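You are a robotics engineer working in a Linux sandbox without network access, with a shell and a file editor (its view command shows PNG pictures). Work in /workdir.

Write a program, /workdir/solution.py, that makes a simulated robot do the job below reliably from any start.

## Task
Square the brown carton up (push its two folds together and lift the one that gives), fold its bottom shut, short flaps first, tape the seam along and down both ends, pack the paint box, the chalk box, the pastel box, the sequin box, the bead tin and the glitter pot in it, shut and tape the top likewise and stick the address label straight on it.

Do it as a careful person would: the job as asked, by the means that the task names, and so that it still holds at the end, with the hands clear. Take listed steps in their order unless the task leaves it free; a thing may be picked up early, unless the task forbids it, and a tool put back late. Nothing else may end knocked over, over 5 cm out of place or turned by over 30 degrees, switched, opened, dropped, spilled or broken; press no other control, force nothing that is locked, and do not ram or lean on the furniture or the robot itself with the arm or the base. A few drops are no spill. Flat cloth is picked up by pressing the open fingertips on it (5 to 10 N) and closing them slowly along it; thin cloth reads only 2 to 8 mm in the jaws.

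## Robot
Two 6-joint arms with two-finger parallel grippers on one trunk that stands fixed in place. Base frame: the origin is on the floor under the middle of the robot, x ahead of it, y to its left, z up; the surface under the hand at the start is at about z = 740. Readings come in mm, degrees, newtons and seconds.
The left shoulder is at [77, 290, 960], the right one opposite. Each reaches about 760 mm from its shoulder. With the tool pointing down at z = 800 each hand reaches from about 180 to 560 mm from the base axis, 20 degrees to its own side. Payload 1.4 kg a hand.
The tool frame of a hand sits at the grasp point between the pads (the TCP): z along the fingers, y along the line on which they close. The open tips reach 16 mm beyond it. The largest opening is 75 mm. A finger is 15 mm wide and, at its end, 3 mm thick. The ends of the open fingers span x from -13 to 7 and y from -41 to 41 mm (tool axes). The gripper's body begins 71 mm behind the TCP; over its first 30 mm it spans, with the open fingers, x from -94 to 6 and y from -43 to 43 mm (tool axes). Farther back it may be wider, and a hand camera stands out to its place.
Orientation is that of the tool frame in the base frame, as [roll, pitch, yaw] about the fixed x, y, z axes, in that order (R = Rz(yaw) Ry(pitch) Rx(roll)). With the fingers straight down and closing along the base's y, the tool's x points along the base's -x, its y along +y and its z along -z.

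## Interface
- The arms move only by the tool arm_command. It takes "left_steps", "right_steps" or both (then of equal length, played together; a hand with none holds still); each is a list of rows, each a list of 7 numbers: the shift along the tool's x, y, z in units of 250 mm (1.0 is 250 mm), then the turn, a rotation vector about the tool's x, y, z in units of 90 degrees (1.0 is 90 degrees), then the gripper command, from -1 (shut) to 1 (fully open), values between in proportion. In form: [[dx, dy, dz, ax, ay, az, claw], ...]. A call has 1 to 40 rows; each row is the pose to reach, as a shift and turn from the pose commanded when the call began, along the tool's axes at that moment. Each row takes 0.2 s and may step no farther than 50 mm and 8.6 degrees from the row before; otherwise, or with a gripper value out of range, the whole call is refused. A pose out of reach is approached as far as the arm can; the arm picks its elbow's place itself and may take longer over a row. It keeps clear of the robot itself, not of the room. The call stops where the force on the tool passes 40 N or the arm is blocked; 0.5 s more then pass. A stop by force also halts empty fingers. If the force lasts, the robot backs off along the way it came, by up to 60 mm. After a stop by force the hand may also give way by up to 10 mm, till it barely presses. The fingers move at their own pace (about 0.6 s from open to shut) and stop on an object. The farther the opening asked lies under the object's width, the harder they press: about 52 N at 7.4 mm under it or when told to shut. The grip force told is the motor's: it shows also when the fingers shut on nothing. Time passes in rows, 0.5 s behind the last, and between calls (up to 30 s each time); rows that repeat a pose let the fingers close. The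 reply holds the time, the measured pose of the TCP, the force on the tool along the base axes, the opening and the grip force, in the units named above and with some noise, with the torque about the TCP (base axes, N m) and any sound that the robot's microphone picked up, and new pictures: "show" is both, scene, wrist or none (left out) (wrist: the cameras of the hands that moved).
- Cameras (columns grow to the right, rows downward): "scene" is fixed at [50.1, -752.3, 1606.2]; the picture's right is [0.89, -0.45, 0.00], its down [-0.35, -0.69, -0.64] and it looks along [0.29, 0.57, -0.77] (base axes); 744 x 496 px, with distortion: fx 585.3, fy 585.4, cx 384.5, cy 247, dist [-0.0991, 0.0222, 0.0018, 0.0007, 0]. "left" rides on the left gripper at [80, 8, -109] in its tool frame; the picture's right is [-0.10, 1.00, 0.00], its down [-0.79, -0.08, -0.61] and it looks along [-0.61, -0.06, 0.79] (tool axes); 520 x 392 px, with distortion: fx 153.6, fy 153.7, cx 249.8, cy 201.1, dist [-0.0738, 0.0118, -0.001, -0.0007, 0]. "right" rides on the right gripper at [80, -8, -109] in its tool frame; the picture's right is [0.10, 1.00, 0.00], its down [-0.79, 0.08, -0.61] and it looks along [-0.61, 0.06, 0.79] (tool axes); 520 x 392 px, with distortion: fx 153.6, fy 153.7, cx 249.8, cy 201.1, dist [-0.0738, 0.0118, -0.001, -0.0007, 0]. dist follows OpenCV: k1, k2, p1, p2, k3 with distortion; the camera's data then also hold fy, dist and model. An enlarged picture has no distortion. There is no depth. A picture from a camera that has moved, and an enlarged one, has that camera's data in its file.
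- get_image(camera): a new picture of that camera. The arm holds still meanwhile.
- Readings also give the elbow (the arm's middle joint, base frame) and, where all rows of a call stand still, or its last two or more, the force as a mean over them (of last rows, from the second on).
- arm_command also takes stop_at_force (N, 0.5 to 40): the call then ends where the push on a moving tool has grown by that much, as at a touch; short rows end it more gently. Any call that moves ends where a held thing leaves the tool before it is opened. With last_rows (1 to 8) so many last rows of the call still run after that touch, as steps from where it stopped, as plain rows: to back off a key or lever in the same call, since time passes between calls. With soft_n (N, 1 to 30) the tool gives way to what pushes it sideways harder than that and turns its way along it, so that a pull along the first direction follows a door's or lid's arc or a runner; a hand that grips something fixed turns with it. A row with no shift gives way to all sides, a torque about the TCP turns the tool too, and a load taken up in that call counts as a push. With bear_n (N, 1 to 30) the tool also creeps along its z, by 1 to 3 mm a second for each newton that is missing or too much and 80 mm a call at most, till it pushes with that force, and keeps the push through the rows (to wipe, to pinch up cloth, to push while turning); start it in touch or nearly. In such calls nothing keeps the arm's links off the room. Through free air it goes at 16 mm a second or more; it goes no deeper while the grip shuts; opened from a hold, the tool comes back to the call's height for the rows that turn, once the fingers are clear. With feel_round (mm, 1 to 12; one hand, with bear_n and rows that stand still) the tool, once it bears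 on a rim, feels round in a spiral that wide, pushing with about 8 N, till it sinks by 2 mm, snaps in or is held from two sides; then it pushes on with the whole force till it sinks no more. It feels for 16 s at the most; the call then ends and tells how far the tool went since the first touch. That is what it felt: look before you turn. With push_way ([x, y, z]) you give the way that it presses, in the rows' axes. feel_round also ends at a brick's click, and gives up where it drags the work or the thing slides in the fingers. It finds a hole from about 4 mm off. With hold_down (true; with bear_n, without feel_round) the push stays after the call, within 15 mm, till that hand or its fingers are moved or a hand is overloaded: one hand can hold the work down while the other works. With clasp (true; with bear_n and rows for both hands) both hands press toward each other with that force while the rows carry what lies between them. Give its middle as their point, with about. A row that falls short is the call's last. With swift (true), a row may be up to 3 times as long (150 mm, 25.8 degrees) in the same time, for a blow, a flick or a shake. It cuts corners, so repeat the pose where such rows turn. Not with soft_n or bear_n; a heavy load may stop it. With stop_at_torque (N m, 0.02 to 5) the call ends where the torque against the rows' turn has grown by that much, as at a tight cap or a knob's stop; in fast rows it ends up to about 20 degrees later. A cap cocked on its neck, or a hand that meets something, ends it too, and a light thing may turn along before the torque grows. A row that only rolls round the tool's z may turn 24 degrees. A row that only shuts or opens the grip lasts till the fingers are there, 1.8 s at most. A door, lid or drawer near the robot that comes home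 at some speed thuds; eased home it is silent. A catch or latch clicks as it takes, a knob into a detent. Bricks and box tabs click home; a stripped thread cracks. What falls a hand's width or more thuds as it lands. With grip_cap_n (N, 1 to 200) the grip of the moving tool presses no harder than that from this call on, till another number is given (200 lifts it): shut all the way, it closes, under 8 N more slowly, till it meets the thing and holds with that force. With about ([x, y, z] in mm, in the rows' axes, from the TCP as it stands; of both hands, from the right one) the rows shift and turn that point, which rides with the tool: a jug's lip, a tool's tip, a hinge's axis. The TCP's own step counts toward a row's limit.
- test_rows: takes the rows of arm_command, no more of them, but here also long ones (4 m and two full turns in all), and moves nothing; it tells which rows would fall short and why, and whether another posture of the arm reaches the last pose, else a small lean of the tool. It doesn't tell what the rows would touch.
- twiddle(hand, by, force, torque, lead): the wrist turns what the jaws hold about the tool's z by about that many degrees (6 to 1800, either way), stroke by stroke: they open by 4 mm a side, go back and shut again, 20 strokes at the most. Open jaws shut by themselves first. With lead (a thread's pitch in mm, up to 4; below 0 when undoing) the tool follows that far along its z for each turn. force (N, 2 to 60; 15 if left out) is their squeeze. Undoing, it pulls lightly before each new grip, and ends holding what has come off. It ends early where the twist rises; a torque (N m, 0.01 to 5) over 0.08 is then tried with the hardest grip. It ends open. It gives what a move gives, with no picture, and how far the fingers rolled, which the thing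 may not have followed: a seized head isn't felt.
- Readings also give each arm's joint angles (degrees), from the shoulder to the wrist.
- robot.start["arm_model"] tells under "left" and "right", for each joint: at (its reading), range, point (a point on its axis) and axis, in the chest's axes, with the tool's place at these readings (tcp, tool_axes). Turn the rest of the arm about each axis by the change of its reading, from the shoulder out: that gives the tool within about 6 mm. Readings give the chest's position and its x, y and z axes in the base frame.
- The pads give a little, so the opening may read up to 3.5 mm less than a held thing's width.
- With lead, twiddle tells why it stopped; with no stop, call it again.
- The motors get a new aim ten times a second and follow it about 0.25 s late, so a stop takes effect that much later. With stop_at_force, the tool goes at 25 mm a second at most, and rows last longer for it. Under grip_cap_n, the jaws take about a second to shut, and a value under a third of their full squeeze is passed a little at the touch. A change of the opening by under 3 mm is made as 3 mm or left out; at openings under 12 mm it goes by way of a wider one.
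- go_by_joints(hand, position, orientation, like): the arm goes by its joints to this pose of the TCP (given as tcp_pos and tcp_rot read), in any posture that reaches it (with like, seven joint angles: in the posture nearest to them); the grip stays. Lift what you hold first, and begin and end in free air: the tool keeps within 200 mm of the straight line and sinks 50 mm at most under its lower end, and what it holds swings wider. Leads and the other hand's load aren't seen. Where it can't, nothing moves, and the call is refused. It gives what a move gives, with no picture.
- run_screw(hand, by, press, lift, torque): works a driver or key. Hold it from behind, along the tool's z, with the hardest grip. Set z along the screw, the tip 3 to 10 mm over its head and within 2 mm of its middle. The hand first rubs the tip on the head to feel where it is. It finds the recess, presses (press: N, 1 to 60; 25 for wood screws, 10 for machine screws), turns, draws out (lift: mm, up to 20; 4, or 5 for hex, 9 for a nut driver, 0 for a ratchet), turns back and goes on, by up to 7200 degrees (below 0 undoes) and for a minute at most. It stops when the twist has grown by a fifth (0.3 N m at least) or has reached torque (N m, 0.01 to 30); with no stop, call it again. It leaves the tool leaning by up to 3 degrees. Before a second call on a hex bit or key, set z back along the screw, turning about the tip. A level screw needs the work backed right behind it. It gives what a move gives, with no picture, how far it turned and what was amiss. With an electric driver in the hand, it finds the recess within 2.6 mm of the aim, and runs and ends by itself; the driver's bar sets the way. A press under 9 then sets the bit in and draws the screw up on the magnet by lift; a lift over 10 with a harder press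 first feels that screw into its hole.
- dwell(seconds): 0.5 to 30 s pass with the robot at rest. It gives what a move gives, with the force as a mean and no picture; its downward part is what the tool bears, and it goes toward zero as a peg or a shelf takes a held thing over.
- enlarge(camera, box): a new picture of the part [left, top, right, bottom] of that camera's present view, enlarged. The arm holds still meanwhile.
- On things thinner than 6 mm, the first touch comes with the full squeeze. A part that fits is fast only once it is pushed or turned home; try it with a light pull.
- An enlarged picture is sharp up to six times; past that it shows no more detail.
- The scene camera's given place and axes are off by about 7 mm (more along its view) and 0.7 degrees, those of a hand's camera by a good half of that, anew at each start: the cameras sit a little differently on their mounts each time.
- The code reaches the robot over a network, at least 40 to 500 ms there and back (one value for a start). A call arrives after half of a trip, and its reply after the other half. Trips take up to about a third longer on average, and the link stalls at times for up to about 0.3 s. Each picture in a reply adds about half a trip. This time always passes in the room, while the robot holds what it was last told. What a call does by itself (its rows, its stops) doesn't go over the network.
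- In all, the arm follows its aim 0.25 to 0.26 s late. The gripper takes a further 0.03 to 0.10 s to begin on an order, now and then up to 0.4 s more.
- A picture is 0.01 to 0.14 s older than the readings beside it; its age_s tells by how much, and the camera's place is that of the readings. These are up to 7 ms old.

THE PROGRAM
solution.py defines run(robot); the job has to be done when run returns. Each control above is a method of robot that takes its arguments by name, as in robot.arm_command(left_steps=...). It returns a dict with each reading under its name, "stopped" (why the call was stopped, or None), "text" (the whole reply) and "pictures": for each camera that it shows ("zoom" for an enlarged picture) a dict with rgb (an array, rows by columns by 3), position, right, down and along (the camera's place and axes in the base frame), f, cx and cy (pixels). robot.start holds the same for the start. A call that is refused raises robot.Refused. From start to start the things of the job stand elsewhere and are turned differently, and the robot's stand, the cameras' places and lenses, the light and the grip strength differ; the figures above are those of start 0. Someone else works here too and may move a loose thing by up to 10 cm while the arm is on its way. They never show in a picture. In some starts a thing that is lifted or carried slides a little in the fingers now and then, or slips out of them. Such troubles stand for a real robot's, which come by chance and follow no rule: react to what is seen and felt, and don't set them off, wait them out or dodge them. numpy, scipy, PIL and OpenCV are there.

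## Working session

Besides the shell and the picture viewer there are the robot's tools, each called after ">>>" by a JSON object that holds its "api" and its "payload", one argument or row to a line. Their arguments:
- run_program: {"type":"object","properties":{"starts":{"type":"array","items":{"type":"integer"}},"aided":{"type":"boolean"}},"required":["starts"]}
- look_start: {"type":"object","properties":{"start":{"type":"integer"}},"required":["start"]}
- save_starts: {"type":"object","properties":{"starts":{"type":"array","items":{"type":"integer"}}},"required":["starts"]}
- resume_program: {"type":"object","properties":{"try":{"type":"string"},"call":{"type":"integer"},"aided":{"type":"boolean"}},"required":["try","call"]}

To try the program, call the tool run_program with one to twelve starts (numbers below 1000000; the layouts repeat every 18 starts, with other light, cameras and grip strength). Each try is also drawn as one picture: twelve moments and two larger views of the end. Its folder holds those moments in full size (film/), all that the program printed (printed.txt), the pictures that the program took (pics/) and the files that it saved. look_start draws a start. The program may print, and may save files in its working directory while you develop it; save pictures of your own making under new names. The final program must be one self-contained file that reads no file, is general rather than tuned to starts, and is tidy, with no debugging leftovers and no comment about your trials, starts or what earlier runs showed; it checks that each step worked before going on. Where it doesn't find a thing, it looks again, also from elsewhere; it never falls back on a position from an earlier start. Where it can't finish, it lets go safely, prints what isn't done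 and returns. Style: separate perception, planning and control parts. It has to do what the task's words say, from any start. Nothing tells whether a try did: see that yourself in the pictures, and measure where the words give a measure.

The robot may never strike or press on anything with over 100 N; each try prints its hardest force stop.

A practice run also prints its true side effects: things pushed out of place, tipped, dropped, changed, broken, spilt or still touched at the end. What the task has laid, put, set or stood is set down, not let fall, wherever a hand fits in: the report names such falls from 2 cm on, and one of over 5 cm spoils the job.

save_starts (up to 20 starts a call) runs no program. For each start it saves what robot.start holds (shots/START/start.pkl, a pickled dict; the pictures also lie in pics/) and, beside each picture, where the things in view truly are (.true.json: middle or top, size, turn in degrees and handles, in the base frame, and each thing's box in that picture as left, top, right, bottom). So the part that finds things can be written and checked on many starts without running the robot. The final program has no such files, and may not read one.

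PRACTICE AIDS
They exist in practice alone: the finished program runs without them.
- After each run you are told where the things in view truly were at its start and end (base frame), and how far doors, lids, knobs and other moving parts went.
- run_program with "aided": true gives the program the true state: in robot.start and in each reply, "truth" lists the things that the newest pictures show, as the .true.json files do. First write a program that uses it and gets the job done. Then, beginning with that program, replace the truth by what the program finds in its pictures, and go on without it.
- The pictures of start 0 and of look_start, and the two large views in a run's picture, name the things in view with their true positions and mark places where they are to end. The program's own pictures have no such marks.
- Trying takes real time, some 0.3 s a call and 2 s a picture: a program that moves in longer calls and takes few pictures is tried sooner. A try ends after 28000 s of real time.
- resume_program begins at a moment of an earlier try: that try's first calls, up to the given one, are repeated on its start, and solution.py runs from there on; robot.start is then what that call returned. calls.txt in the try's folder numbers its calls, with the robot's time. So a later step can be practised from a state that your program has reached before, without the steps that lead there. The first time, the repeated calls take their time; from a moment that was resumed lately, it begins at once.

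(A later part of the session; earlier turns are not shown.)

```bash
cd /workdir && cat m/h_job.py
```

```text
SHORT_YAW, PACKING_YAW = -5.0, -27.0  # how the carton stands for its short bottom flaps, and for packing and its short top flaps
CREASE_SETS = 20.0  # seconds for which a fold is held
FLIP_OFFSET = 38.0  # how far from the middle of its walls the carton is held to be turned over


class Job(Bench):
    def __init__(self, robot):
        super().__init__(robot)
        self.station = self.gun_home = self.grip = None
        self.packed, self.label_laid = [], False

    def steps(self):
        def closing(end):
            return [(f'fold the short {end} flaps', self.fold_short_flaps), (f'fold the long {end} flaps', self.fold_long_flaps),
                    (f'tape the {end}', self.tape)]

        return ([('calibrate', self.calibrate), ('find the things', self.survey), ('square the carton up', self.square_up),
                 ('stand it bottom up', self.stand_up)] + closing('bottom') + [('turn the carton over', self.turn_over)]
                + [(f'pack the {good.name}', lambda good=good: self.pack(good)) for good in GOODS]
                + closing('top') + [('put the tape gun back', self.return_gun), ('stick the label on', self.stick_label)])

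    def attempt(self, name, step):
        """Does a step; after a trouble it lets go and begins the step anew, with fresh looks. Tells whether it got done."""
        for _ in range(4):
            try:
                step()
                return True
            except (Trouble, self.rig.robot.Refused) as trouble:
                print(f'Trying to {name}: {trouble}')
                say('  TROUBLE', self.rig.robot.n, trouble, traceback.format_exc().count('File'), [f.name + ':%d' % f.lineno for f in traceback.extract_tb(trouble.__traceback__)])
                self.let_go()
        return False

    # ------------------------------------------------------------------------------------------------ squaring up
    def square_up(self):
        for attempt in range(6):
            self.see_tube()
            if 84 <= self.tube.shear <= 104:
                return
            if self.tube.shear < FLAT:
                self.clear_the_fold()
                self.break_open(min(20 + 4 * attempt, 32))
            else:
                self.push_over(136 + attempt, 5 + 3 * attempt)
        raise Trouble('the carton does not stay square')

    def clear_the_fold(self):
        """Moves the tape gun aside if it lies where the right hand has to go."""
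        room = Box.spanning(self.tube.frame, (-70, -LENGTH / 2 - WIDTH - 35, 0), (70, 0, 100))
        if (room.distance(apply_each(self.gun, GUN_BALLS[:, :3])) < GUN_BALLS[:, 3]).any():
            self.see_gun()
            self.move_gun([room] + self.tube.boxes())
            self.see_tube()

    def break_open(self, force):
        """Pushes the two folds together until the right one gives, lifts that and pushes its wall upright."""
        right, across = self.arms['right'], self.tube.frame[:3, 1]
        stop, lift = plan_stop(self.planner, self.tube, 30), plan_lift(self.planner, self.tube)
        low_stop, wall = plan_stop(self.planner, self.tube, 48), plan_shear(self.planner, self.tube, np.linspace(58, 100, 5), 0)[0]
        self.go('left', stop[0], 0)
        self.go('right', lift[0], 0)
        self.move({'left': raised(stop[1], 12), 'right': raised(lift[1], 12)}, step=12)
        self.move({'left': Path.through(stop[1], -5 * EZ), 'right': Path.through(lift[1], -4 * EZ)}, step=5, hold=2)
        lift = raised(lift, right.tip[2] - TABLE + 2)
        self.move({'left': Path.through(stop[1], -20 * EZ - 2 * across), 'right': lift[1]}, step=5, hold=1)
        self.move({'right': Path.through(lift[2], 4 * across)}, step=4, hold=2)
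        drift = across * (across @ place_of(right.tool - lift[2]))
        lift = shifted(lift, drift)
        self.move({'right': Path.through(lift[3], 6 * across)}, step=6, hold=1)
        for tool, shear, push in zip(lift[3:], LIFT_SHEARS, (force, 14, 8, 4)):
            self.move({'left': Path.through(stop[1], -20 * EZ - max(push - 8, push / 2) * across),
                       'right': Path.through(tool, push * (across * cos(shear - 8) - EZ * sin(shear - 8)))}, step=6, turn=2, hold=2)
        low_stop, wall = shifted(low_stop, drift / 2), shifted(wall, drift / 2)
        self.move({'left': Path.through(low_stop[1], -4 * EZ), 'right': wall[2]}, step=6, turn=3)
        self.move({'right': wall[3:]}, step=10, hold=10)
        self.move({'right': wall[::-1]}, step=12)
        self.move({'left': low_stop[2]}, step=15)
        self.set_tube(self.tube._replace(shear=45))

    def push_over(self, shear, seconds):
        """Leans the tube well past square and holds it there, since it springs back."""
        shears = np.r_[np.linspace(min(self.tube.shear, 90) - 6, 96, 5), STOP_UNTIL, 114, 124, shear]
        stop, (push, forces) = plan_stop(self.planner, self.tube, 48), plan_shear(self.planner, self.tube, shears, FULL_OPENING)
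        self.go('left', stop[0], 0)
        self.go('right', push[0], FULL_OPENING)
        self.move({'left': Path.through(stop[1], -4 * EZ), 'right': push[1]}, step=10, hold=1)
        self.move({'right': Path.through(push[2:8], forces[2:8])}, step=10, hold=2)
        self.move({'left': stop[2]}, step=15)
        self.set_tube(self.tube._replace(shear=STOP_UNTIL))
        self.park('left')
        self.move({'right': Path.through(push[8:], forces[8:])}, step=6, hold=2)
        self.rig.wait(seconds)
        self.move({'right': Path.through(push[:5:-1], forces[:5:-1] / 2)}, step=8)
        self.move({'right': shifted(push[6], rotate(self.tube.frame, ((0, -35, 20), (0, -80, 50))))}, step=12)
        self.set_tube(self.tube._replace(shear=90))

    # ------------------------------------------------------------------------------------------------ carrying the carton
    def carry(self, frames, rolls, half, body, spin, weight=0.7):
        """Takes the carton between the fingertips of both hands through these frames and rolls, and lets go of it."""
        def carton_at(frames, rolls):
            return [Box.spanning(turned(frames, EY, rolls), *body)]

        plans = {hand: plan_clasp(self.planner, hand, frames, rolls, half, spin, carton_at) for hand in HANDS}
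        for hand in HANDS:
            self.go(hand, plans[hand][0], 0)
        self.move({hand: plans[hand][1] for hand in HANDS}, step=15)
        squeeze = {hand: -SIDE[hand] * (6 + weight / 2) * frames[:, :3, 1] for hand in HANDS}
        self.move({hand: Path.through(plans[hand][2], squeeze[hand][0]) for hand in HANDS}, step=5, hold=2)
        across = apply(inv(frames[0]), self.arms['left'].tip) - apply(inv(frames[0]), self.arms['right'].tip)
        gripped = np.all(np.abs(across - 2 * half * EY) < (25, 12, 25))
        if gripped:
            self.move({hand: Path.through(plans[hand][3:-3], squeeze[hand][1:-1] + EZ * weight / 2) for hand in HANDS}, step=10, turn=4)
            self.move({hand: Path.through(plans[hand][-3], squeeze[hand][-1]) for hand in HANDS}, step=5, hold=2)
        out = [-2, -1] if gripped else [1, 0]
        self.move({hand: plans[hand][out] for hand in HANDS}, step=8)
        return gripped

    def stand_up(self):
        for _ in range(3):
            if self.carton is None:
                self.square_up()
                self.station = plan_station(self.planner, self.sheet)
                grasp = self.tube.frame @ pose(vec(0, -cos(self.tube.shear), sin(self.tube.shear)) * WIDTH / 2 + EZ * CARD / 2)
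                goal = level_pose(*self.station, TABLE, SHORT_YAW)
                frames = np.concatenate([raised(grasp, vec(0, 25)), raised(goal, vec(*[175] * 7, ON_FLAPS + 8, ON_FLAPS - 3))])
                size = vec(ON_FLAPS, (LENGTH + CARD) / 2, (WIDTH + CARD) / 2)
                if not self.carry(frames, np.r_[0, 0, np.linspace(0, 92, 7), 92, 92], size[1], (-size, size), -35):
                    continue
                self.set_carton(Carton(goal, ON_FLAPS, np.zeros(4)))
            self.see_carton()
            if self.carton.flaps.max() < 35:
                return
            self.set_tube(Tube(self.carton.frame, 90))
            self.carton = None
        raise Trouble('the carton could not be stood up')

    def turn_over(self):
        """Rolls the carton end over end, held by its long walls near the open end; its weight takes it the last of the way."""
        height = ON_FLAPS - FLIP_OFFSET
        size = vec((LENGTH + CARD) / 2, (WIDTH + CARD) / 2)
        for _ in range(3):
            self.see_carton()
            grasp = turned(self.carton.facing(45).frame, EZ, -90)
            goal = level_pose(*self.station, TABLE, -18)
            down = ON_BOTTOM + FLIP_OFFSET
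            frames = np.concatenate([raised(grasp, height + vec(0, 25)), raised(goal, vec(*[185] * 11, down + 25, down - 3))])
            rolls = -np.r_[0, 0, np.linspace(0, 150, 11), 150, 150]
            if self.carry(frames, rolls, size[1], ((*-size, -height), (*size, ON_BOTTOM + FLIP_OFFSET)), 15):
                self.set_carton(Carton(turned(goal, EZ, 90), ON_BOTTOM, np.zeros(4)))
                return self.turn_to(self.open_place())
        raise Trouble('the carton could not be taken by its sides')

    def open_place(self):
        """Where the carton belongs until its short flaps are folded."""
        if self.carton.middle == ON_FLAPS:
            return level_pose(*self.station, TABLE, SHORT_YAW)
        return level_pose(*packing_place(self.station, self.sheet), TABLE, PACKING_YAW)

    def turn_to(self, goal):
        """Slides the open carton to this frame, held by an upright long flap."""
        for _ in range(4):
            self.see_carton()
            self.set_carton(self.carton.facing(yaw_of(goal)))
            distance, angle = gap(self.carton.frame, goal)
            if distance < 16 and angle < 5:
                return
            hand, poses = plan_turn(self.planner, self.carton, goal)
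            self.pinch_flap(hand, poses)
            self.move({hand: poses[2:-1]}, step=12, turn=3, hold=2)
            self.set_carton(self.carton._replace(frame=goal))
            self.release_flap(hand)
        raise Trouble('the carton could not be turned')

    def pinch_flap(self, hand, poses):
        self.go(hand, poses, 44)
        self.move({hand: poses[1]}, step=12, hold=1)
        if self.rig.grip(hand, 0) < 1:
            self.rig.grip(hand, 44)
            raise Trouble('the fingers missed the flap')

    def release_flap(self, hand):
        self.move({hand: self.arms[hand].goal}, hold=1)
        self.rig.grip(hand, 44)
        self.move({hand: raised(self.arms[hand].goal, 60)}, step=15)
        self.rig.grip(hand, 0)

    def drag_to(self, goal):
        """Slides the closed carton to this frame, under the fingertips of both hands."""
        for _ in range(4):
            self.see_carton()
            self.set_carton(self.carton.facing(yaw_of(goal)))
            distance, angle = gap(self.carton.frame, goal)
            if distance < 20 and angle < 6:
                return
            plans = plan_drag(self.planner, self.carton, goal)
            for hand in HANDS:
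                self.press(hand, plans[hand][0], 9)
            self.move({hand: Path.through(plans[hand][1:], -9 * EZ) for hand in HANDS}, step=8, hold=2)
            self.move({hand: raised(plans[hand][-1], vec(3, 40)) for hand in HANDS}, step=8)
            self.set_carton(self.carton._replace(frame=goal))
        raise Trouble('the carton could not be slid into place')

    # ------------------------------------------------------------------------------------------------ folding
    def fold(self, sides, last, holder=None):
        """Each hand folds the flap of its side to this angle and stays there; gives the hands' ways back.

        Two hands push against each other. A single one may push against a `holder`, the hand that pinches the opposite flap.
        """
        angles = np.linspace(np.clip(self.carton.flaps[list(sides.values())].min() - 10, 0, 60), last, int(last / 11))
        plans = {hand: plan_fold(self.planner, hand, self.carton, k, angles) for hand, k in sides.items()}
        for hand, (poses, _) in plans.items():
            self.go(hand, poses[0], 0)
        self.move({hand: poses[1] for hand, (poses, _) in plans.items()}, step=12)
        targets = {hand: [*zip(poses[2:], forces[2:]), (poses[-1], forces[-1])] for hand, (poses, forces) in plans.items()}
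        if holder:
            targets[holder] = [(self.arms[holder].goal, force * (-1, -1, 0) - 6 * EZ) for _, force in targets[OTHER[holder]]]
        reached = self.follow(targets, 24, step=8)
        back = {hand: poses[:reached + 2][::-1] for hand, (poses, _) in plans.items()}
        if reached <= len(angles):
            self.move(back, step=14)
            raise Trouble('a flap does not give way')
        flaps = self.carton.flaps.copy()
        flaps[list(sides.values())] = last
        self.set_carton(self.carton._replace(flaps=flaps))
        return back

    def let_creases_set(self, back, sides):
        self.rig.wait(CREASE_SETS)
        self.move(back, step=14)
        self.set_carton(self.carton._replace(flaps=self.carton.flaps * [0.6 if k in sides else 1 for k in range(4)]))

    def fold_short_flaps(self):
        for _ in range(3):
            self.turn_to(self.open_place())
            self.let_creases_set(self.fold({'left': 0, 'right': 2}, 149), (0, 2))
            self.see_carton()
            if self.carton.flaps[[0, 2]].min() > 70:
                return
        raise Trouble('the short flaps do not stay down')

    def fold_long_flaps(self):
        self.obstacles['packed'] = []
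        for _ in range(4):
            self.see_carton(low='left')
            if self.carton.flaps[[1, 3]].min() > 43:
                return
            if self.carton.flaps[[1, 3]].max() < 25:
                self.turn_to(level_pose(*self.station, TABLE, taping_yaw(self.carton, self.station)))
            if abs(self.carton.flaps[1]) < 25:
                self.pinch_flap(*plan_turn(self.planner, self.carton, self.carton.frame, ['right'], [1]))
                back = self.fold({'left': 3}, 90, holder='right')
                self.move({'left': Path.through(back['left'][0], -20 * EZ)}, step=6, hold=1)
                self.release_flap('right')
                back.update(self.fold({'right': 1}, 90))
            else:
                back = self.fold({'left': 3, 'right': 1}, 90)
            self.let_creases_set(back, (1, 3))
        raise Trouble('the long flaps do not stay bent')

    # ------------------------------------------------------------------------------------------------ the tape gun
    def take_gun(self, nominal):
        """Grips the lying gun by its handle and lifts it."""
        for _ in range(3):
            self.grip = plan_gun_grasp(self.planner, self.gun, nominal)[0]
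            grasp = self.gun @ gun_grip(self.grip)
            self.go('right', raised(grasp, vec(70, 0)), 52)
            found = find_gun([self.rig.look('right', outline(gun_boxes(self.gun)))], self.gun)
            distance, angle = gap(found.value @ gun_grip(self.grip), grasp)
            if found.agreement > 0.4 and distance < 20 and angle < 8:
                self.set_gun(found.value)
                grasp = self.gun @ gun_grip(self.grip)
                self.move({'right': raised(grasp, vec(45, 0))}, step=10, hold=2)
                if abs(self.rig.grip('right', 0) - 21) < 4:
                    self.gun_home = self.gun if self.gun_home is None else self.gun_home
                    self.lift('right', gun_load(self.grip), 90)
                    self.obstacles['gun'] = []
                    return self.measure_grip()
                self.rig.grip('right', 52)
                self.move({'right': raised(grasp, 70)}, step=12)
            self.see_gun()
        raise Trouble('the tape gun could not be gripped')

    def measure_grip(self):
        """The handle may slide in the fingers: sees how it lies in them now, if the camera is on the roll's side."""
        arm = self.arms['right']
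        if arm.opening < 15:
            raise Trouble('the tape gun has slipped out')
        if self.grip[3] == TAPING_GRIP[3]:
            view = self.rig.look('right', drum(arm.tool @ inv(gun_grip(self.grip)) @ HUB, 65, 0, 1))
            found = find_grip(view, arm.tool, self.grip)
            say('   grip', self.grip, found)
            if found is not None:
                self.grip, arm.load = found, gun_load(found)

    def lay_gun(self, place):
        self.go('right', raised(place @ gun_grip(self.grip), vec(70, 0)))
        self.measure_grip()
        grasp = place @ gun_grip(self.grip)
        self.set_down('right', grasp, 52)
        self.move({'right': raised(grasp, 70)}, step=12)
        self.set_gun(place)
        self.rig.grip('right', 0)

    def move_gun(self, keep_clear):
        """Lays the gun clear of these boxes, and turned so that it can be taken for taping."""
        place = plan_gun_place(self.planner, self.gun, keep_clear)
        self.take_gun(TURNING_GRIP)
        self.lay_gun(place)

    def fetch_gun(self):
        """Takes the gun with the camera on the roller's side, after turning it on the table if the wrist needs that."""
        for _ in range(3):
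            self.see_gun()
            if plan_gun_grasp(self.planner, self.gun, TAPING_GRIP)[1] >= -2:
                return self.take_gun(TAPING_GRIP)
            self.move_gun([block((*self.station - 165, TABLE), (*self.station + 165, 900))])
        raise Trouble('the tape gun lies out of reach')

    def return_gun(self):
        for _ in range(3):
            self.see_gun()
            distance, angle = gap(self.gun @ pose(GUN_CENTRE), self.gun_home @ pose(GUN_CENTRE))
            if distance < 20 and angle < 10:
                return
            self.take_gun(TURNING_GRIP)
            self.lay_gun(self.gun_home)
        raise Trouble('the tape gun is not back in its place')

    # ------------------------------------------------------------------------------------------------ taping
    def hold_seam(self):
        """The left fingers press both long flaps flat."""
        self.fold_long_flaps()
        poses, openings, forces = plan_seam_hold(self.planner, self.carton, min(self.carton.flaps[[1, 3]].min() - 3, 75))
        self.go('left', poses, FULL_OPENING)
        self.move({'left': poses[1]}, step=10, hold=1)
        for tool, opening, force in zip(poses[2:], openings[2:], forces[2:]):
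            self.move({'left': Path.through(tool, -force * EZ)}, step=6, hold=1, opening=opening)
        self.move({'left': Path.through(poses[-1], -22 * EZ)}, step=6, hold=2)
        self.set_carton(self.carton._replace(flaps=np.full(4, 90.0)))
        self.see_carton(['right'], low='right')
        if self.carton.flaps[[1, 3]].min() < 76:
            raise Trouble('the long flaps do not go down')
        self.set_carton(self.carton._replace(flaps=np.full(4, 90.0)))

    def press(self, hand, tool, force):
        self.go(hand, raised(tool, 35), 0)
        self.move({hand: raised(tool, 6)}, step=10)
        self.move({hand: Path.through(tool, -force * EZ)}, step=5, hold=2)

    def lift_off(self, hand, height=35):
        self.move({hand: raised(self.arms[hand].goal, vec(3, height))}, step=8)

    def roll(self, tracker, stations, steady=True):
        """Takes the roller through stations: y, z, the handle's slope, and the push along y and z.

        Tape that is laid is heard to come off the roll; where it is not, the roller presses harder.
        """
        tracker.point, silent = place_of(inv(gun_grip(self.grip))), 0
        for y, z, slope, *push in stations:
            tool, self.rig.heard = taping_pose(self.carton, y, z, slope) @ gun_grip(self.grip), ''
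            force = rotate(self.carton.frame, (0, *push)) * (1 + 0.15 * min(silent, 3))
            for _ in range(3):
                self.move({'right': tracker.path(tool, force, steady and any(push))}, step=8, turn=3, hold=1)
                e = rotate(inv(self.carton.frame), apply(self.arms['right'].tool, tracker.point) - apply(self.arms['right'].goal, tracker.point))
                say('   roll', self.rig.robot.n, vec(y, z, slope).round(), 'off', e.round(), 'shift', rotate(inv(self.carton.frame), tracker.shift).round(), 'trim', rotate(inv(self.carton.frame), tracker.trim), self.rig.heard)
                if not steady or tracker.learn() < 5:
                    break
            if 'snap' in self.rig.heard and any(push):
                raise Trouble('the tape broke off too soon')
            silent = 0 if 'rip' in self.rig.heard else silent + 1

    def tape(self):
        self.hold_seam()
        self.fetch_gun()
        gun_place, wall = self.gun, (LENGTH + CARD) / 2 + ROLLER
        ys = vec(-55, 0, 40, 80, 120, wall, wall)
        gun_way = taping_pose(self.carton, ys, vec(*[ROLLER] * 5, -10, -DOWN_THE_ENDS), slope_at(ys)) @ gun_grip(self.grip)
        side = plan_press(self.planner, 'left', raised(self.carton.frame, self.carton.top), [(59, 87, 0)], (-140, 38, -20), gun_way)[0]
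        self.go('right', taping_pose(self.carton, -wall - 22, 25, UPRIGHT) @ gun_grip(self.grip))
        self.measure_grip()
        tracker = Tracker(self.arms['right'], gain=0.6)
        self.roll(tracker, [(-wall - 14, -DOWN_THE_ENDS - 5, UPRIGHT, 0, 0)])
        self.roll(tracker, [(-wall, z, UPRIGHT, 4.5, 0) for z in np.linspace(-DOWN_THE_ENDS - 5, -12, 4)])
        self.roll(tracker, [(-wall, -4, UPRIGHT, 3.8, 0), (-wall + 4, 7, UPRIGHT, 2, -3.5)], False)
        self.roll(tracker, [(y, ROLLER, UPRIGHT, 0, -5.5) for y in (-114, -95, -76)])
        self.lift_off('left')
        self.press('left', side, 22)
        for ys in (np.linspace(-55, 30, 5), np.linspace(50, 112, 4)):
            self.measure_grip()
            self.roll(tracker, [(y, ROLLER, slope_at(y), 0, -5.5) for y in ys])
        self.roll(tracker, [(wall - 12, ROLLER, LEANING, 0, -5), (wall - 4, 9, LEANING, -3.5, -3.5), (wall, -1, LEANING, -4.5, 0)], False)
        self.roll(tracker, [(wall, z, LEANING, -5, 0) for z in np.linspace(-10, -DOWN_THE_ENDS, 4)])
        self.roll(tracker, [(wall + 14, -DOWN_THE_ENDS, LEANING, 0, 0), (wall + 30, -20, 50, 0, 0), (wall + 40, 60, 70, 0, 0)], False)
        self.lift_off('left', 60)
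        self.lay_gun(gun_place)
        self.see_carton(low='left')
        if self.carton.flaps[[1, 3]].min() < 76:
            raise Trouble('the tape does not hold the flaps')

    # ------------------------------------------------------------------------------------------------ packing
    def pack(self, good):
        for _ in range(4):
            self.turn_to(self.open_place())
            self.obstacles['packed'] = [other.box(packed_pose(self.carton, other)) for other in self.packed]
            self.see_good(good)
            pick = plan_pick(self.planner, good, self.goods[good], packed_pose(self.carton, good, 9))
            say('   pick', pick.margin, pick.width, pick.here[:3, 2] * 57)
            if pick.margin < -7:
                self.bring_nearer(good)
            elif self.take(good, pick):
                self.put(pick, plan_way_in(self.planner, pick, self.carton))
                return self.packed.append(good)
        raise Trouble(f'the {good.name} could not be packed')

    def bring_nearer(self, good):
        pick = plan_pick(self.planner, good, self.goods[good], plan_staging(self.planner, good), True)
        say('   stage', pick.margin, pick.width, pick.here[:3, 2] * 57)
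        if pick.margin < -6:
            raise Trouble(f'the {good.name} lies out of reach')
        if self.take(good, pick):
            self.put(pick, raised(pick.there, vec(60, 30)))
            self.set_good(good, pick.there @ inv(pick.grip))

    def take(self, good, pick):
        """Grips and lifts the good, if a last look shows it in its place; tells whether it did."""
        frame = self.goods[good]
        self.go('left', raised(pick.here, vec(70, 0)), min(pick.width + 20, FULL_OPENING))
        found = find_good([self.rig.look('left', drum(frame, 70, 0, 30))], good, frame, 12)
        shift = place_of(found.value - frame)
        say('   last look', shift, '%.2f %.2f' % found[1:], _d(found.value, self.rig.robot.fresh.get(good.name)))
        if found.agreement < 0.25 or norm(shift) > 14:
            return False
        self.move({'left': raised(shifted(pick.here, shift), vec(35, 0))}, step=10, hold=2)
        self.rig.grip('left', 0)
        self.check_grip('left', pick.width)
        self.lift('left', good_load(good, pick), 70)
        self.obstacles[good.name] = []
        return True

    def put(self, pick, way):
        """Takes the good down this way, sets it down and comes back up."""
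        self.go('left', np.concatenate([way, [pick.there]]))
        self.check_grip('left', pick.width)
        self.move({'left': way[1:]}, step=12, turn=3, hold=1)
        self.set_down('left', pick.there, pick.width + 7)
        self.move({'left': way[::-1]}, step=12, turn=4)
        self.rig.grip('left', 0)

    # ------------------------------------------------------------------------------------------------ the label
    def stick_label(self):
        if not self.label_laid:
            self.see_label()
            self.drag_to(labelling_place(self.station, self.label))
            self.lay_label(self.take_label())
        self.see_carton()
        place = label_place(self.carton)
        found = find_label_over_carton([self.view_from_above('left', spread_out(label_corners(place), 1.6), 260)], place, 0)
        say('   label', flat_place(inv(place) @ found.value), found[1:], self.rig.robot.fresh.get('address label'))
        if found.agreement < 0.4:
            raise Trouble('the label is not on the carton')
        for tool in plan_press(self.planner, 'left', found.value, vec((38, 0, -38), 0, 0), (-120, 50, 0)):
            self.press('left', tool, 8)
            self.lift_off('left')

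    def take_label(self):
        """Pinches the label's free end and peels it off the feeder; tells the hand's roll."""
        self.see_label()
        roll, poses = plan_label_pinch(self.planner, self.label, label_place(self.carton))
        self.go('right', poses, 30)
        self.move({'right': poses[1]}, step=8, hold=2)
        self.rig.grip('right', 0)
        self.lift('right', label_load(roll), 70)
        return roll

    def lay_label(self, roll):
        """Lays the label down far end first. The left hand holds that end while the right one lets go."""
        right, place = self.arms['right'], label_place(self.carton)
        held = inv(label_tool(pose(), LABEL_PINCH, 0, 0, roll))
        self.go('right', label_tool(place, *LAYING.T, roll))
        view = self.view_from_above('left', spread_out(label_corners(right.tool @ held), 1.6), 280)
        found = find_label_over_carton([view], right.tool @ held, 15)
        say('   held', flat_place(inv(right.tool @ held) @ found.value), found[1:], self.rig.robot.fresh.get('address label'))
        if found.agreement < 0.4:
            raise Trouble('the label is not in the fingers')
        aimed = place @ inv(found.value) @ right.tool @ held
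        way = label_tool(aimed, *LAYING.T, roll)
        press = plan_press(self.planner, 'left', place, [(35, 0, 0)], (-120, 45, 0), way[-1:])[0]
        self.go('left', raised(press, 90), 0)
        self.move({'right': way[:2]}, step=8, hold=3)
        self.move({'right': way[2:]}, step=4, turn=3, hold=2)
        self.press('left', press, 8)
        self.label_laid, right.load = True, NO_LOAD
        self.rig.grip('right', 12)
        self.move({'right': label_tool(aimed, vec(-95, -110), vec(22, 70), 24, roll)}, step=6)
        self.lift_off('left')
        self.rig.grip('right', 0)


def run(robot):
    job = Job(robot)
    steps = job.steps()
    for index, (name, step) in enumerate(steps):
        if not job.attempt(name, step):
            print('Not done: ' + '; '.join(name for name, _ in steps[index:]))
            break
    else:
        print('The carton is packed, taped and labelled.')
    for hand in HANDS:
        job.attempt('take the hands clear', lambda: job.park(hand))
```

```bash
cd /workdir && cat m/e_plan2.py m/f_control.py
```

```text
def blend(knots, marks, places):
    """Knots (stack, knot, value), given at `marks`, interpolated at `places`."""
    return np.einsum('kw,nkc->nwc', [np.interp(places, marks, one) for one in np.eye(len(marks))], knots)


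def clearance(points, boxes):
    """The least distance from the points of each shape in a stack to any of the boxes."""
    return np.min([box.distance(points).min(-1) for box in boxes], 0)


# ------------------------------------------------------------------------------------------- squaring the carton up
FLAT = 22.0  # the shear under which the tube has to be opened from its folds
LIFT_SHEARS, STOP_UNTIL = vec(14, 24, 34, 44), 104.0  # through which shears the right fold is lifted; up to which the left one is held


def plan_stop(planner, tube, lean):
    """The left tips over the table next to the left fold, on it, and out of the leaning tube's way.

    The flat tube gives only if the tips meet it between its two layers, so their foremost corner is to be at that height.
    """
    points = vec(0, LENGTH / 2 + 4, 0) + vec(0, (25, 0, 40), (70, 0, 50))

    def cost(poses):
        corners = rotate(inv(tube.frame) @ poses[:, :1], TIP_CORNERS)
        foremost = np.exp(-corners[..., 1])
        return 3 * np.abs((foremost * corners[..., 2]).sum(-1) / foremost.sum(-1) - corners[..., 2].min(-1) - 2.6) * (tube.shear < FLAT)

    def build(p):
        return tube.frame @ tip_at(points, leaning(p[:, None]))

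    return planner.solve(planner.gauge('left', 0, touching=True, other=None), build, (8, -lean, 0), (14, 6, 18), 'hold the left fold', cost)[1]


def plan_lift(planner, tube):
    """The right tips over the table, on it, at the right fold, and then lifting that along its arc."""
    points = np.vstack([vec(0, -LENGTH / 2 - WIDTH + vec(-30, -14, 0), (60, 0, 0)),
                        vec(0, -LENGTH / 2 - WIDTH * cos(LIFT_SHEARS), WIDTH * sin(LIFT_SHEARS))])
    gauge = planner.gauge('right', 0, touching=True, other=None)
    return planner.solve(gauge, lambda p: tube.frame @ tip_at(points, leaning(p[:, None])), (5, 32, 0), (14, 4, 8), 'lift the right fold')[1]


def plan_shear(planner, tube, shears, opening):
    """The right tips coming up to the right wall and pushing it through these angles: poses and forces.

    Past square, open fingers lie astride the wall's upper crease and press the tube onto the table, so that it cannot slide.
    """
    shears = np.r_[shears[0], shears[0], shears]
    pitch = np.maximum(shears / 2, 25)
    below = np.clip(opening / 2 / sin(shears / 2), 18, 48)
    points = apply(Tube(tube.frame, shears).short_wall(-1), vec(0, below - WIDTH, -3))
    points += rotate(tube.frame, vec(0, sin(pitch), cos(pitch)) * opening / 2)
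    points[:2] += rotate(tube.frame, ((0, -60, 50), (0, -35, 0)))
    down_the_wall = np.interp(shears, (96, STOP_UNTIL, 137), (0, 12, 6))[:, None] * vec(0, cos(shears), -sin(shears))
    forces = rotate(tube.frame, (opening > 0) * (down_the_wall + np.interp(shears, (60, 100), (0, 4))[:, None] * vec(0, sin(shears), cos(shears))))

    def build(p):
        return tip_at(points, tube.frame[:3, :3] @ leaning(vec(8, 90 - pitch, 0) + blend(p.reshape(-1, 2, 3), (40, 140), shears)))

    gauge = planner.gauge('right', opening, touching=True, without=['carton'], other=None)
    return planner.solve(gauge, build, np.zeros(6), (14, 6, 12, 12, 2, 6), 'push the right wall')[1], forces


# ------------------------------------------------------------------------------------- carrying between both hands
def plan_clasp(planner, hand, frames, rolls, half, spin, carton_at):
    """One hand's poses for carrying the carton between the fingertips, with a way in before and a way out behind.

    `frames` are level, midway between the tips and with y through them; the tips turn about that line by `rolls`.
    They keep their grip only while the fingers are nearly level.
    """
    s, ends = SIDE[hand], np.r_[0, 0, np.arange(len(frames)), -1, -1]
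    frames, rolls = frames[ends], np.asarray(rolls, float)[ends]
    away = np.zeros((len(ends), 3))
    away[[0, 1, -2, -1]] = ((0, 50 * s, 60), (0, 25 * s, 0), (0, 25 * s, 0), (0, 50 * s, 60))
    places = np.clip(np.arange(len(ends)) - 2, 0, len(ends) - 5) / (len(ends) - 5)

    def build(p):
        ahead = sin(blend(p[:, 1:, None], np.linspace(0, 1, 4), places)[..., 0])
        fingers = unit(vec(ahead, -s * np.sqrt(1 - ahead ** 2), -0.235))
        swing = np.cross(-s * EY, fingers)
        swing = from_rotvec((unit(swing) * np.degrees(np.arcsin(norm(swing)))[..., None]).reshape(-1, 3)).reshape(*ahead.shape, 3, 3)
        return frames @ tip_at(s * half * EY + away, swing @ aim(-s * EY, rotate(rot(EY, p[:, :1] + rolls), -EX)))

    gauge = planner.gauge(hand, 0, touching=True, without=['carton'], boxes=carton_at(frames, rolls), other=None)
    return planner.solve(gauge, build, (spin, 12, 12, 12, 12), (25, 13, 13, 13, 13), 'clasp the carton')[1]


# --------------------------------------------------------------------------------------------------- the flaps
def crease_torque(angles):
    """N mm that it takes to fold a flap on."""
    return np.interp(angles, (0, 15, 90, 150), (0, 240, 360, 370))


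def plan_fold(planner, hand, carton, k, angles):
    """A hand coming up to flap k and folding it through these angles, and the forces for that."""
    angles = np.r_[angles[0], angles[0], angles]
    radii, side = np.interp(angles, (0, 90, 140), (68, 61, 58)), carton.side(k)
    flaps = carton.flap(k, angles)
    points = apply(flaps, vec(0, 4, radii))
    points[:2] += rotate(side, ((0, 35, 60), (0, 16, 4)))
    inward = heading(-side[:3, 1])
    nominal = vec(0.5 * inward - 35 * SIDE[hand], np.interp(angles, (0, 90, 150), (22, 48, 72)), 0)
    middle = -(WIDTH if k % 2 else LENGTH) / 2
    others_half = Box.spanning(side, (-130, middle - 80, 0), (130, middle + 9, 220))
    others = [carton.flap_box(j) for j in range(4) if j % 2 != k % 2] + [others_half]

    def build(p):
        return tip_at(points, tool_axes(nominal + blend(p.reshape(-1, 3, 3), (0, 75, 150), angles)))

    gauge = planner.gauge(hand, 0, touching=True, without=['carton'], boxes=carton.wall_boxes() + others + [carton.flap_box(k, angles)], other=None)
    poses = planner.solve(gauge, build, np.zeros(9), (16, 9, 25) * 3, 'fold a flap')[1]
    return poses, -flaps[:, :3, 1] * (crease_torque(angles) / radii)[:, None]


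def plan_turn(planner, carton, goal, hands=HANDS, sides=(1, 3)):
    """A hand that takes the carton by an upright long flap, and its poses: above, on the flap, along the way, above."""
    frames = between(carton.frame, goal, np.r_[0, np.linspace(0, 1, 7), 1])
    above, options = vec(60, *np.zeros(7), 60), []
    for hand, k, way in itertools.product(hands, sides, (0, 180)):
        flap = frames @ inv(carton.frame) @ carton.flap(k)

        def build(p, flap=flap, way=way):
            return raised(flap @ pose(vec(p[:, :1], 0, FLAP - 10), leaning(vec(p[:, 1:], 0, way))), above)

        gauge = planner.gauge(hand, 40, touching=True, without=['carton'], boxes=carton._replace(frame=frames).boxes(), other=None)
        best, margin = planner.choose(gauge, build, (0, 0), (40, 20))
        options.append((min(margin, 12) - 0.05 * norm(best), hand, build(best[None])[0]))
    merit, hand, poses = max(options, key=lambda option: option[0])
    if merit < -5:
        raise Trouble('neither arm has room to turn the carton')
    return hand, poses


def plan_seam_hold(planner, carton, first):
    """The left hand's open fingers over both long flaps, then pressing them from the angle `first` to flat; with openings and forces."""
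    angles = np.r_[first, np.linspace(first, 90, 6)]
    radius = max(70.0, (WIDTH / 2 + 3 - FULL_OPENING / 2) / sin(first))
    radii = np.interp(angles, (first, 90), (radius, 70))
    points = apply(inv(carton.frame) @ carton.flap(3, angles), vec(0, 4, radii))
    openings = np.minimum(2 * points[:, 0], FULL_OPENING)
    points = vec(0, 10, points[:, 2] + 45 * (np.arange(7) == 0))

    def build(p):
        return carton.frame @ tip_at(points, tool_axes(vec(p[:, :1], blend(p[:, 1:, None], (45, 90), angles)[..., 0], 0)))

    gauge = planner.gauge('left', FULL_OPENING, touching=True, without=['carton'], boxes=carton.wall_boxes(), other=None)
    poses = planner.solve(gauge, build, (-88, 50, 60), (3, 6, 6), 'hold the seam')[1]
    return poses, openings, 2 * crease_torque(angles) * 1.1 / radii * sin(angles)


def plan_press(planner, hand, frame, points, angles, other=None):
    """Closed fingertips that reach these points of a frame, and the places above them, in one posture near `angles`."""
    points = np.asarray(points, float)
    places = np.concatenate([points + 35 * EZ, points])
    gauge = planner.gauge(hand, 0, touching=True, other=other)
    poses = planner.solve(gauge, lambda p: frame @ tip_at(places, tool_axes(p[:, None])), angles, (20, 6, 30), 'press on the carton', least=-12)[1]
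    return poses[len(points):]


def plan_drag(planner, carton, goal):
    """Both hands' poses with their tips on the closed carton's top, on its way to this frame."""
    tops = raised(between(carton.frame, goal, np.linspace(0, 1, 7)), carton.top)
    left = plan_press(planner, 'left', pose(), apply(tops, 90 * EY), (-60, 55, 0))
    return {'left': left, 'right': plan_press(planner, 'right', pose(), apply(tops, -90 * EY), (45, 55, 0), left)}


# ------------------------------------------------------------------------------------------------------ the tape gun
TAPING_GRIP, TURNING_GRIP = vec(-192, -2, 3, 180), vec(-190, -2, 10, 0)
UPRIGHT, LEANING = 88.0, 40.0  # the handle's slope at the first and at the last end of the seam
DOWN_THE_ENDS = 52.0


def gun_load(grip):
    local = inv(gun_grip(grip))
    return Load(np.column_stack([apply_each(local, GUN_BALLS[:, :3]), GUN_BALLS[:, 3]]), apply(local, GUN_CENTRE), GUN_WEIGHT, 22.0)


def taping_pose(carton, y, z, slope):
    """The gun's frame with its roller across the seam at y, z from the middle of the carton's top."""
    x = -vec(0, cos(slope), sin(slope))
    return carton.frame @ pose(vec(0, y, carton.top + np.asarray(z, float)), aim(np.broadcast_to(-EX, x.shape), x))


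def slope_at(y):
    return np.interp(y, (-76, 95), (UPRIGHT, LEANING))


def taping_yaw(carton, station):
    """How the carton has to stand for the gun to pass between the left arm and the robot's trunk."""
    return 47.0 if carton.middle == ON_FLAPS else float(np.interp(station[0], (390, 425), (32, 39)))


def plan_gun_grasp(planner, gun, grip):
    """The easiest grip near this one for the lying gun, and the margin that it leaves."""
    def build(p):
        return raised(gun @ gun_grip(grip + p * (0, 0, 1, 0))[:, None], vec(70, 0))

    best, margin = planner.choose(planner.gauge('right', 50, touching=True, without=['gun'], other=None), build, (0,), (1.5,), rounds=2)
    return grip + best * vec(0, 0, 1, 0), margin


def plan_gun_place(planner, gun, keep_clear):
    """A place near this one where the lying gun can be taken with either grip."""
    gauge = planner.gauge('right', 50, touching=True, without=['gun', 'carton'], other=None)
    boxes = keep_clear + [box for name, some in planner.obstacles.items() if name not in ('gun', 'carton') for box in some]
    handle, balls = pose((TAPING_GRIP[0], 32.5, 0)), GUN_BALLS[:, :3]
    rightmost = apply_each(gun, balls)[:, 1].min()

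    def frames(p):
        return lying(p, GUN_LYING) @ inv(handle)

    def build(p):
        return raised(frames(p)[:, None] @ gun_grip([TAPING_GRIP, TURNING_GRIP] * 2), vec(0, 0, 70, 70))

    def cost(poses):
        points = apply_each(poses[:, 0] @ inv(gun_grip(TAPING_GRIP)), balls)
        free = np.min([(box.distance(points) - GUN_BALLS[:, 3]).min(-1) for box in boxes], 0)
        return np.maximum(25 - free, 0) + 0.5 * np.maximum(rightmost - 70 - points[..., 1].min(-1), 0)

    here = flat_place(gun @ handle)
    return frames(planner.solve(gauge, build, here + (0, 0, 25), (40, 40, 30), 'turn the tape gun', cost, 0)[0])


# ---------------------------------------------------------------------------------------------------- the goods
# The goods go in two piles, to either side of the seam and clear of the short flaps' swing.
PILES = {1: ('paint box', 'sequin box', 'bead tin'), -1: ('chalk box', 'pastel box', 'glitter pot')}
Pick = namedtuple('Pick', 'here there grip width margin')  # the tool at both ends and in the good's frame; the width it holds


def packed_pose(carton, good, tilt=0.0):
    """Where a good belongs in the carton; tilted inward about its lower edge, it leaves the hand room at the wall."""
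    side, names = next((side, names) for side, names in PILES.items() if good.name in names)
    below = names[:names.index(good.name)]
    height = 2 * CARD + sum(other.size[2] for other in GOODS if other.name in below)
    edge = pose(side * good.size[1] / 2 * EY)
    return carton.frame @ level_pose(side * (37 - len(below)), 0, height, 90) @ turned(edge, EX, -side * tilt) @ inv(edge)


def good_load(good, pick):
    length, width, height = good.size
    centres = vec(np.linspace(-1, 1, 3) * (length - width + 20) / 2, 0, height / 2)
    return Load(np.column_stack([apply_each(inv(pick.grip), centres), np.full(3, width / 2 + 2)]), np.zeros(3), 0.6, pick.width)


def plan_pick(planner, good, frame, destination, freely=False):
    """How the left hand takes a good to its destination. With `freely` it may lean far, and the good may land turned.

    A box may be taken either way round and a round good from any side; the fingers lean only along the faces that they hold.
    """
    length, width, height = good.size
    options = []
    for here, there in itertools.product(range(0, 360, 90 if good.round or (freely and length < 65) else 180), (0, 180)):
        across = length if here % 180 else width
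        slide = 0 if good.round or here % 180 else (length - 45) / 3

        def grips(p, here=here, slide=slide):
            turn = level_pose(0, 0, 0, here + good.round * p[..., 2])
            return turn, pose(vec(np.clip(p[..., 0], -slide, slide), 0, FINGERTIP[2] + 0.3 * height), leaning(vec(p[..., 1], 0, 0)))

        def build(p, there=there, grips=grips):
            turn, grip = grips(p)
            ends = np.stack([frame @ turn @ grip, turned(destination, EZ, there + p[:, 3]) @ grip], 1)
            return raised(ends[:, [0, 0, 1, 1]], vec(0, 70, 0, 60 if freely else 35))

        gauge = planner.gauge('left', across + 8, touching=True, without=[good.name, 'packed'], other=None)
        best, margin = planner.choose(gauge, build, np.zeros(4), (8, 30, 30, 50) if freely else (8, 6, 30, 2), rounds=5)
        options.append(Pick(*build(best[None])[0, [0, 2]], np.matmul(*grips(best)), across, margin))
    return max(options, key=lambda pick: min(pick.margin, 6) - 5 * norm(pick.here[:2, 2]))


def plan_way_in(planner, pick, carton):
    """Poses from over the upright flaps down to just over the good's place; high up, the hand has to lean outward."""
    heights = np.linspace(TABLE + carton.middle + ON_FLAPS + 22 - (pick.there @ inv(pick.grip))[2, 3], 30, 7)
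    outward = unit(place_of(pick.there)[:2] - shoulder('left')[:2])

    def build(p):
        knots = np.concatenate([np.zeros((len(p), 1, 4)), p.reshape(-1, 2, 4)], 1)
        k = blend(knots, heights[[-1, 3, 0]], heights)
        return pose(place_of(pick.there) + vec(k[..., 0], k[..., 1], heights), rot(EY, -k[..., 2]) @ rot(EX, k[..., 3]) @ pick.there[:3, :3])

    centre = np.r_[0, 0, 6 * outward, 0, 0, 18 * outward]
    return planner.solve(planner.gauge('left', pick.width + 7, other=None), build, centre, (10, 10, 6, 6, 20, 20, 12, 12), 'reach into the carton', least=-10)[1]


# ---------------------------------------------------------------------------------------------------- the label
LABEL_FROM_SEAM, LABELLING_YAW, LABEL_PINCH = 41.0, -25.0, -53.0
LAYING = vec((-43, -43, -46, -51), (95, 45, 30, 15), (5, 5, 10, 24))  # the tool's x, z and pitch as the label comes down


def label_tool(label, x, z, pitch, roll):
    """The right tool lying on its side, in line with the label."""
    return label @ pose(vec(x, 0, z), tool_axes(vec(0, pitch, roll)))


def label_load(roll):
    centres = vec((-20, 15, 15, 45, 45), (0, 20, -20, 20, -20), (0, -10, -10, -28, -28))
    return Load(np.column_stack([apply_each(inv(label_tool(pose(), LABEL_PINCH, 0, 0, roll)), centres), np.full(5, 22)]), np.zeros(3), 0.01, 0.0)


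def labelling_place(station, label):
    """Where the carton leaves the right hand room at the feeder."""
    return level_pose(station[0], max(station[1], label[1, 3] + 300, -60), TABLE, LABELLING_YAW)


def label_place(carton):
    """Where the label belongs: along the seam, on the far flap."""
    return carton.frame @ level_pose(LABEL_FROM_SEAM, 0, carton.top, 90)


def plan_label_pinch(planner, label, place):
    """The right hand's roll, and its poses: before the label's free end, at it, and with the label lifted off."""
    options = []
    for roll in (90, -90):
        def build(p, roll=roll):
            pitch = np.clip(p, 3, 35)
            back = vec(50, 0, 0)
            return label_tool(label, LABEL_PINCH - back * cos(pitch), back * sin(pitch) + vec(0, 0, 70), pitch, roll)

        gauge = planner.gauge('right', 30, touching=True, without=['feeder'], other=None)
        best, margin = planner.choose(gauge, build, (8,), (12,), rounds=3)
        room = inverse('right', label_tool(place, *LAYING.T, roll))[1].min() - planner.ROOM
        options.append((min(margin, room, 6) - 0.1 * best[0], roll, build(best[None])[0]))
    merit, roll, poses = max(options, key=lambda option: option[0])
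    if merit < -9:
        raise Trouble('the right arm has no room to take the label')
    return roll, poses


# ------------------------------------------------------------------------------------------------- places to work at
def plan_station(planner, sheet):
    """Where the carton is to stand while it is worked on."""
    places = vec(min(sheet[0, 3] - 148, 425), np.arange(-120, -39, 10), TABLE + 10)
    goods = [box for good in GOODS for box in planner.obstacles[good.name]]
    free = np.minimum(clearance(places[:, None], goods), 185) + 0.5 * np.minimum(clearance(places[:, None], planner.obstacles['gun']), 300)
    return places[np.argmax(free - 0.1 * np.abs(places[:, 1] + 100)), :2]


def packing_place(station, sheet):
    """The station, or a place nearer to the robot, where the left hand reaches upright into the carton."""
    x, y, _ = shoulder('left')
    return vec(np.clip(x + np.sqrt(485 ** 2 - (y - station[1]) ** 2), sheet[0, 3] - 330, station[0]), station[1])


def plan_staging(planner, good):
    """A free place near the left arm for a good that lies too far away to be taken upright."""
    places = np.array([(x, y, TABLE + 10) for x in range(330, 520, 20) for y in range(130, 400, 20)], float)
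    free = clearance(places[:, None], [box for name, some in planner.obstacles.items() if name != good.name for box in some])
    place = places[np.argmax(np.minimum(free, 110) - 0.1 * norm(places[:, :2] - (430, 270)))]
    return level_pose(*place[:2], TABLE, 0)


# ======================================================================================================= control
class Arm:
    """What is known of one arm. `tool` and `goal` are true poses; `read` and `sent` are in the motors' terms."""

    def __init__(self, hand):
        self.hand, self.load, self.wrench, self.adrift = hand, NO_LOAD, np.zeros(6), True
        self.q = self.read = self.tool = self.goal = self.sent = self.opening = self.asked_opening = self.force = self.taken_at = None

    def balls(self, opening=None, loaded=True):
        own = hand_balls(self.opening if opening is None else opening)
        return np.vstack([own[:-CAMERA_BALLS], self.load.balls[:None if loaded else 0], own[-CAMERA_BALLS:]])

    @property
    def tip(self):
        return apply(self.tool, FINGERTIP)

    @property
    def idle(self):
        return self.load.weight == 0 and not self.wrench.any()


class Rig:
    """Moves the arms along paths of true poses and forces, and takes pictures with their cameras."""
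    MOST_ROWS, LONGEST_STEP, WIDEST_TURN = 40, 48.0, 8.3

    def __init__(self, robot):
        self.robot, self.calibration, self.heard = robot, Calibration(), ''
        self.arms = {hand: Arm(hand) for hand in HANDS}
        self.take_in(robot.start)
        self.lenses = {hand: Lens(robot.start['pictures'][hand], self.arms[hand].read) for hand in HANDS}
        for arm in self.arms.values():
            arm.goal, arm.sent, arm.asked_opening = arm.tool, arm.read, arm.opening

    def take_in(self, reply):
        for hand, arm in self.arms.items():
            if f'{hand}_tcp_pos' in reply:
                arm.read = pose(reply[f'{hand}_tcp_pos'], Rotation.from_euler('xyz', reply[f'{hand}_tcp_rot'], degrees=True).as_matrix())
                arm.q = inverse(hand, arm.read)[0]
                arm.tool = self.calibration.tool(hand, arm.q)
                arm.opening = float(reply[f'{hand}_opening'])
                arm.force = np.array(reply.get(f'{hand}_mean force', reply[f'{hand}_wrist_force']), float)
        self.heard += ''.join(line for line in reply.get('text', '').splitlines() if line.startswith('heard'))
        return reply.get('stopped') or ('out of reach' if 'out of reach' in reply.get('text', '') else None)

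    def recalibrate(self, calibration):
        self.calibration = calibration
        for hand, arm in self.arms.items():
            arm.tool = arm.goal = calibration.tool(hand, arm.q)

    def commands(self, hand, path):
        """The poses to ask for: beyond the path by as much as the soft joints give under its forces and the load."""
        load = self.arms[hand].load
        wrenches = path.wrenches + Path.through(path.poses, EZ * load.weight, load.centre).wrenches
        q, _ = self.calibration.readings(hand, path.poses)
        q = q + np.degrees(np.einsum('kij,kj->ki', jacobian(hand, q), wrenches) / STIFFNESS)
        return forward(hand, np.clip(q, JOINT_RANGE[:, 0] + (1, 1, 18, 1, 2, 1), JOINT_RANGE[:, 1] - (1, 1, 1, 1, 2, 1)))

    def move(self, paths, step=33.0, turn=6.8, hold=0, opening=None, **options):
        """Plays paths of equal length, one a hand, and tells why that was stopped, or None."""
        def counts(paths, step, turn):
            gaps = [gap(path.poses[:-1], path.poses[1:]) for path in paths]
            return np.ceil(np.max([np.maximum(distances / step, angles / turn) for distances, angles in gaps], 0) + 1e-6).astype(int)

        def asked(hand):
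            return Path.through(np.concatenate([self.arms[hand].sent[None], self.commands(hand, rows[hand].part(1))]))

        rows = {}
        for hand, path in paths.items():
            arm = self.arms[hand]
            rows[hand] = Path(arm.goal[None], arm.wrench[None]).then(path if isinstance(path, Path) else Path.through(path))
            if opening is not None:
                arm.asked_opening = opening
        cuts = counts([*rows.values(), *map(asked, rows)], 1.1 * step, 1.1 * turn)
        rows = {hand: path.divided(cuts) for hand, path in rows.items()}
        commands = {hand: asked(hand) for hand in rows}
        cuts = counts(commands.values(), self.LONGEST_STEP, self.WIDEST_TURN)
        order = np.r_[1:cuts.sum() + 1, [cuts.sum()] * hold].astype(int)
        rows, commands = ({hand: path.divided(cuts) for hand, path in some.items()} for some in (rows, commands))
        for first in range(0, len(order), self.MOST_ROWS):
            some = order[first:first + self.MOST_ROWS]
            stopped = self.send({hand: path.poses[some] for hand, path in commands.items()}, options)
            for hand, path in rows.items():
                arm = self.arms[hand]
                if stopped:
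                    arm.goal, arm.sent, arm.wrench, arm.adrift = arm.tool, arm.read, np.zeros(6), True
                else:
                    arm.goal, arm.sent, arm.wrench = path.poses[some[-1]], commands[hand].poses[some[-1]], path.wrenches[some[-1]]
            if stopped:
                return stopped
        return None

    def send(self, commands, options):
        steps = {}
        for hand, poses in commands.items():
            local = inv(self.arms[hand].sent) @ poses
            claw = np.full(len(poses), np.clip(2 * self.arms[hand].asked_opening / FULL_OPENING - 1, -1, 1))
            steps[f'{hand}_steps'] = np.column_stack([place_of(local) / 250, rotvec(local[:, :3, :3]) / 90, claw]).tolist()
        return self.take_in(self.robot.arm_command(**steps, **options))

    def anchor(self, hand):
        """In free air: makes the robot's commanded pose the one that is meant, where a stop may have parted them."""
        arm = self.arms[hand]
        distance, angle = gap(arm.read, arm.sent)
        if arm.adrift or distance > 9 or angle > 3.5:
            sent = self.commands(hand, Path.through(arm.goal))[0]
            angles = Rotation.from_matrix(sent[:3, :3]).as_euler('xyz', degrees=True)
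            try:
                arm.adrift = bool(self.take_in(self.robot.go_by_joints(hand=hand, position=place_of(sent).tolist(), orientation=angles.tolist())))
            except self.robot.Refused:
                return
            arm.sent = arm.read if arm.adrift else sent
            self.wait(0.6)

    def wait(self, seconds):
        self.take_in(self.robot.dwell(seconds=seconds))

    def grip(self, hand, opening, **options):
        """Sets the fingers and tells the opening that they come to."""
        arm = self.arms[hand]
        self.move({hand: Path(arm.goal[None], arm.wrench[None])}, hold=3, opening=opening, **options)
        return arm.opening

    def look(self, hand, points):
        """A picture from the hand's camera, enlarged to these points."""
        lens, arm = self.lenses[hand], self.arms[hand]
        box = lens.box_around(apply_each(inv(arm.tool), points))
        picture = self.robot.enlarge(camera=hand, box=box)['pictures']['zoom']
        second = self.arms[OTHER[hand]]
        own = arm.balls(loaded=False)[:-CAMERA_BALLS]
        screens = [(apply_each(arm.tool, own[:, :3]), own[:, 3]),
                   arm_balls(second.hand, inverse(second.hand, second.tool)[0], second.balls(loaded=False))]
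        return View(picture, hand, lens, self.calibration, screens)


class Tracker:
    """Keeps a point of a tool on its way against unknown forces, with a force that it sums up from the point's errors.

    Where the point presses on a surface, an error that way tells where the surface is, and the way is shifted instead.
    """

    def __init__(self, arm, point=FINGERTIP, gain=0.5, limit=7.0):
        self.arm, self.point, self.gain, self.limit = arm, point, gain, limit
        self.trim, self.shift, self.pressing = np.zeros((3, 3))

    def path(self, poses, force=(0, 0, 0), pressing=False):
        self.pressing = unit(force) * pressing
        self.trim = self.across(self.trim)
        return Path.through(shifted(poses, self.shift), force + self.trim, self.point)

    def across(self, v):
        return v - self.pressing * (self.pressing @ v)

    def learn(self):
        """Takes the present error into account and tells how large it is."""
        error = apply(self.arm.goal, self.point) - apply(self.arm.tool, self.point)
        push = self.gain * point_stiffness(self.arm.hand, self.arm.q, self.point) @ self.across(error)
        self.trim = capped(self.across(self.trim + push), self.limit)
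        self.shift = capped(self.shift - 0.8 * (error - self.across(error)), 18)
        return norm(error)
```

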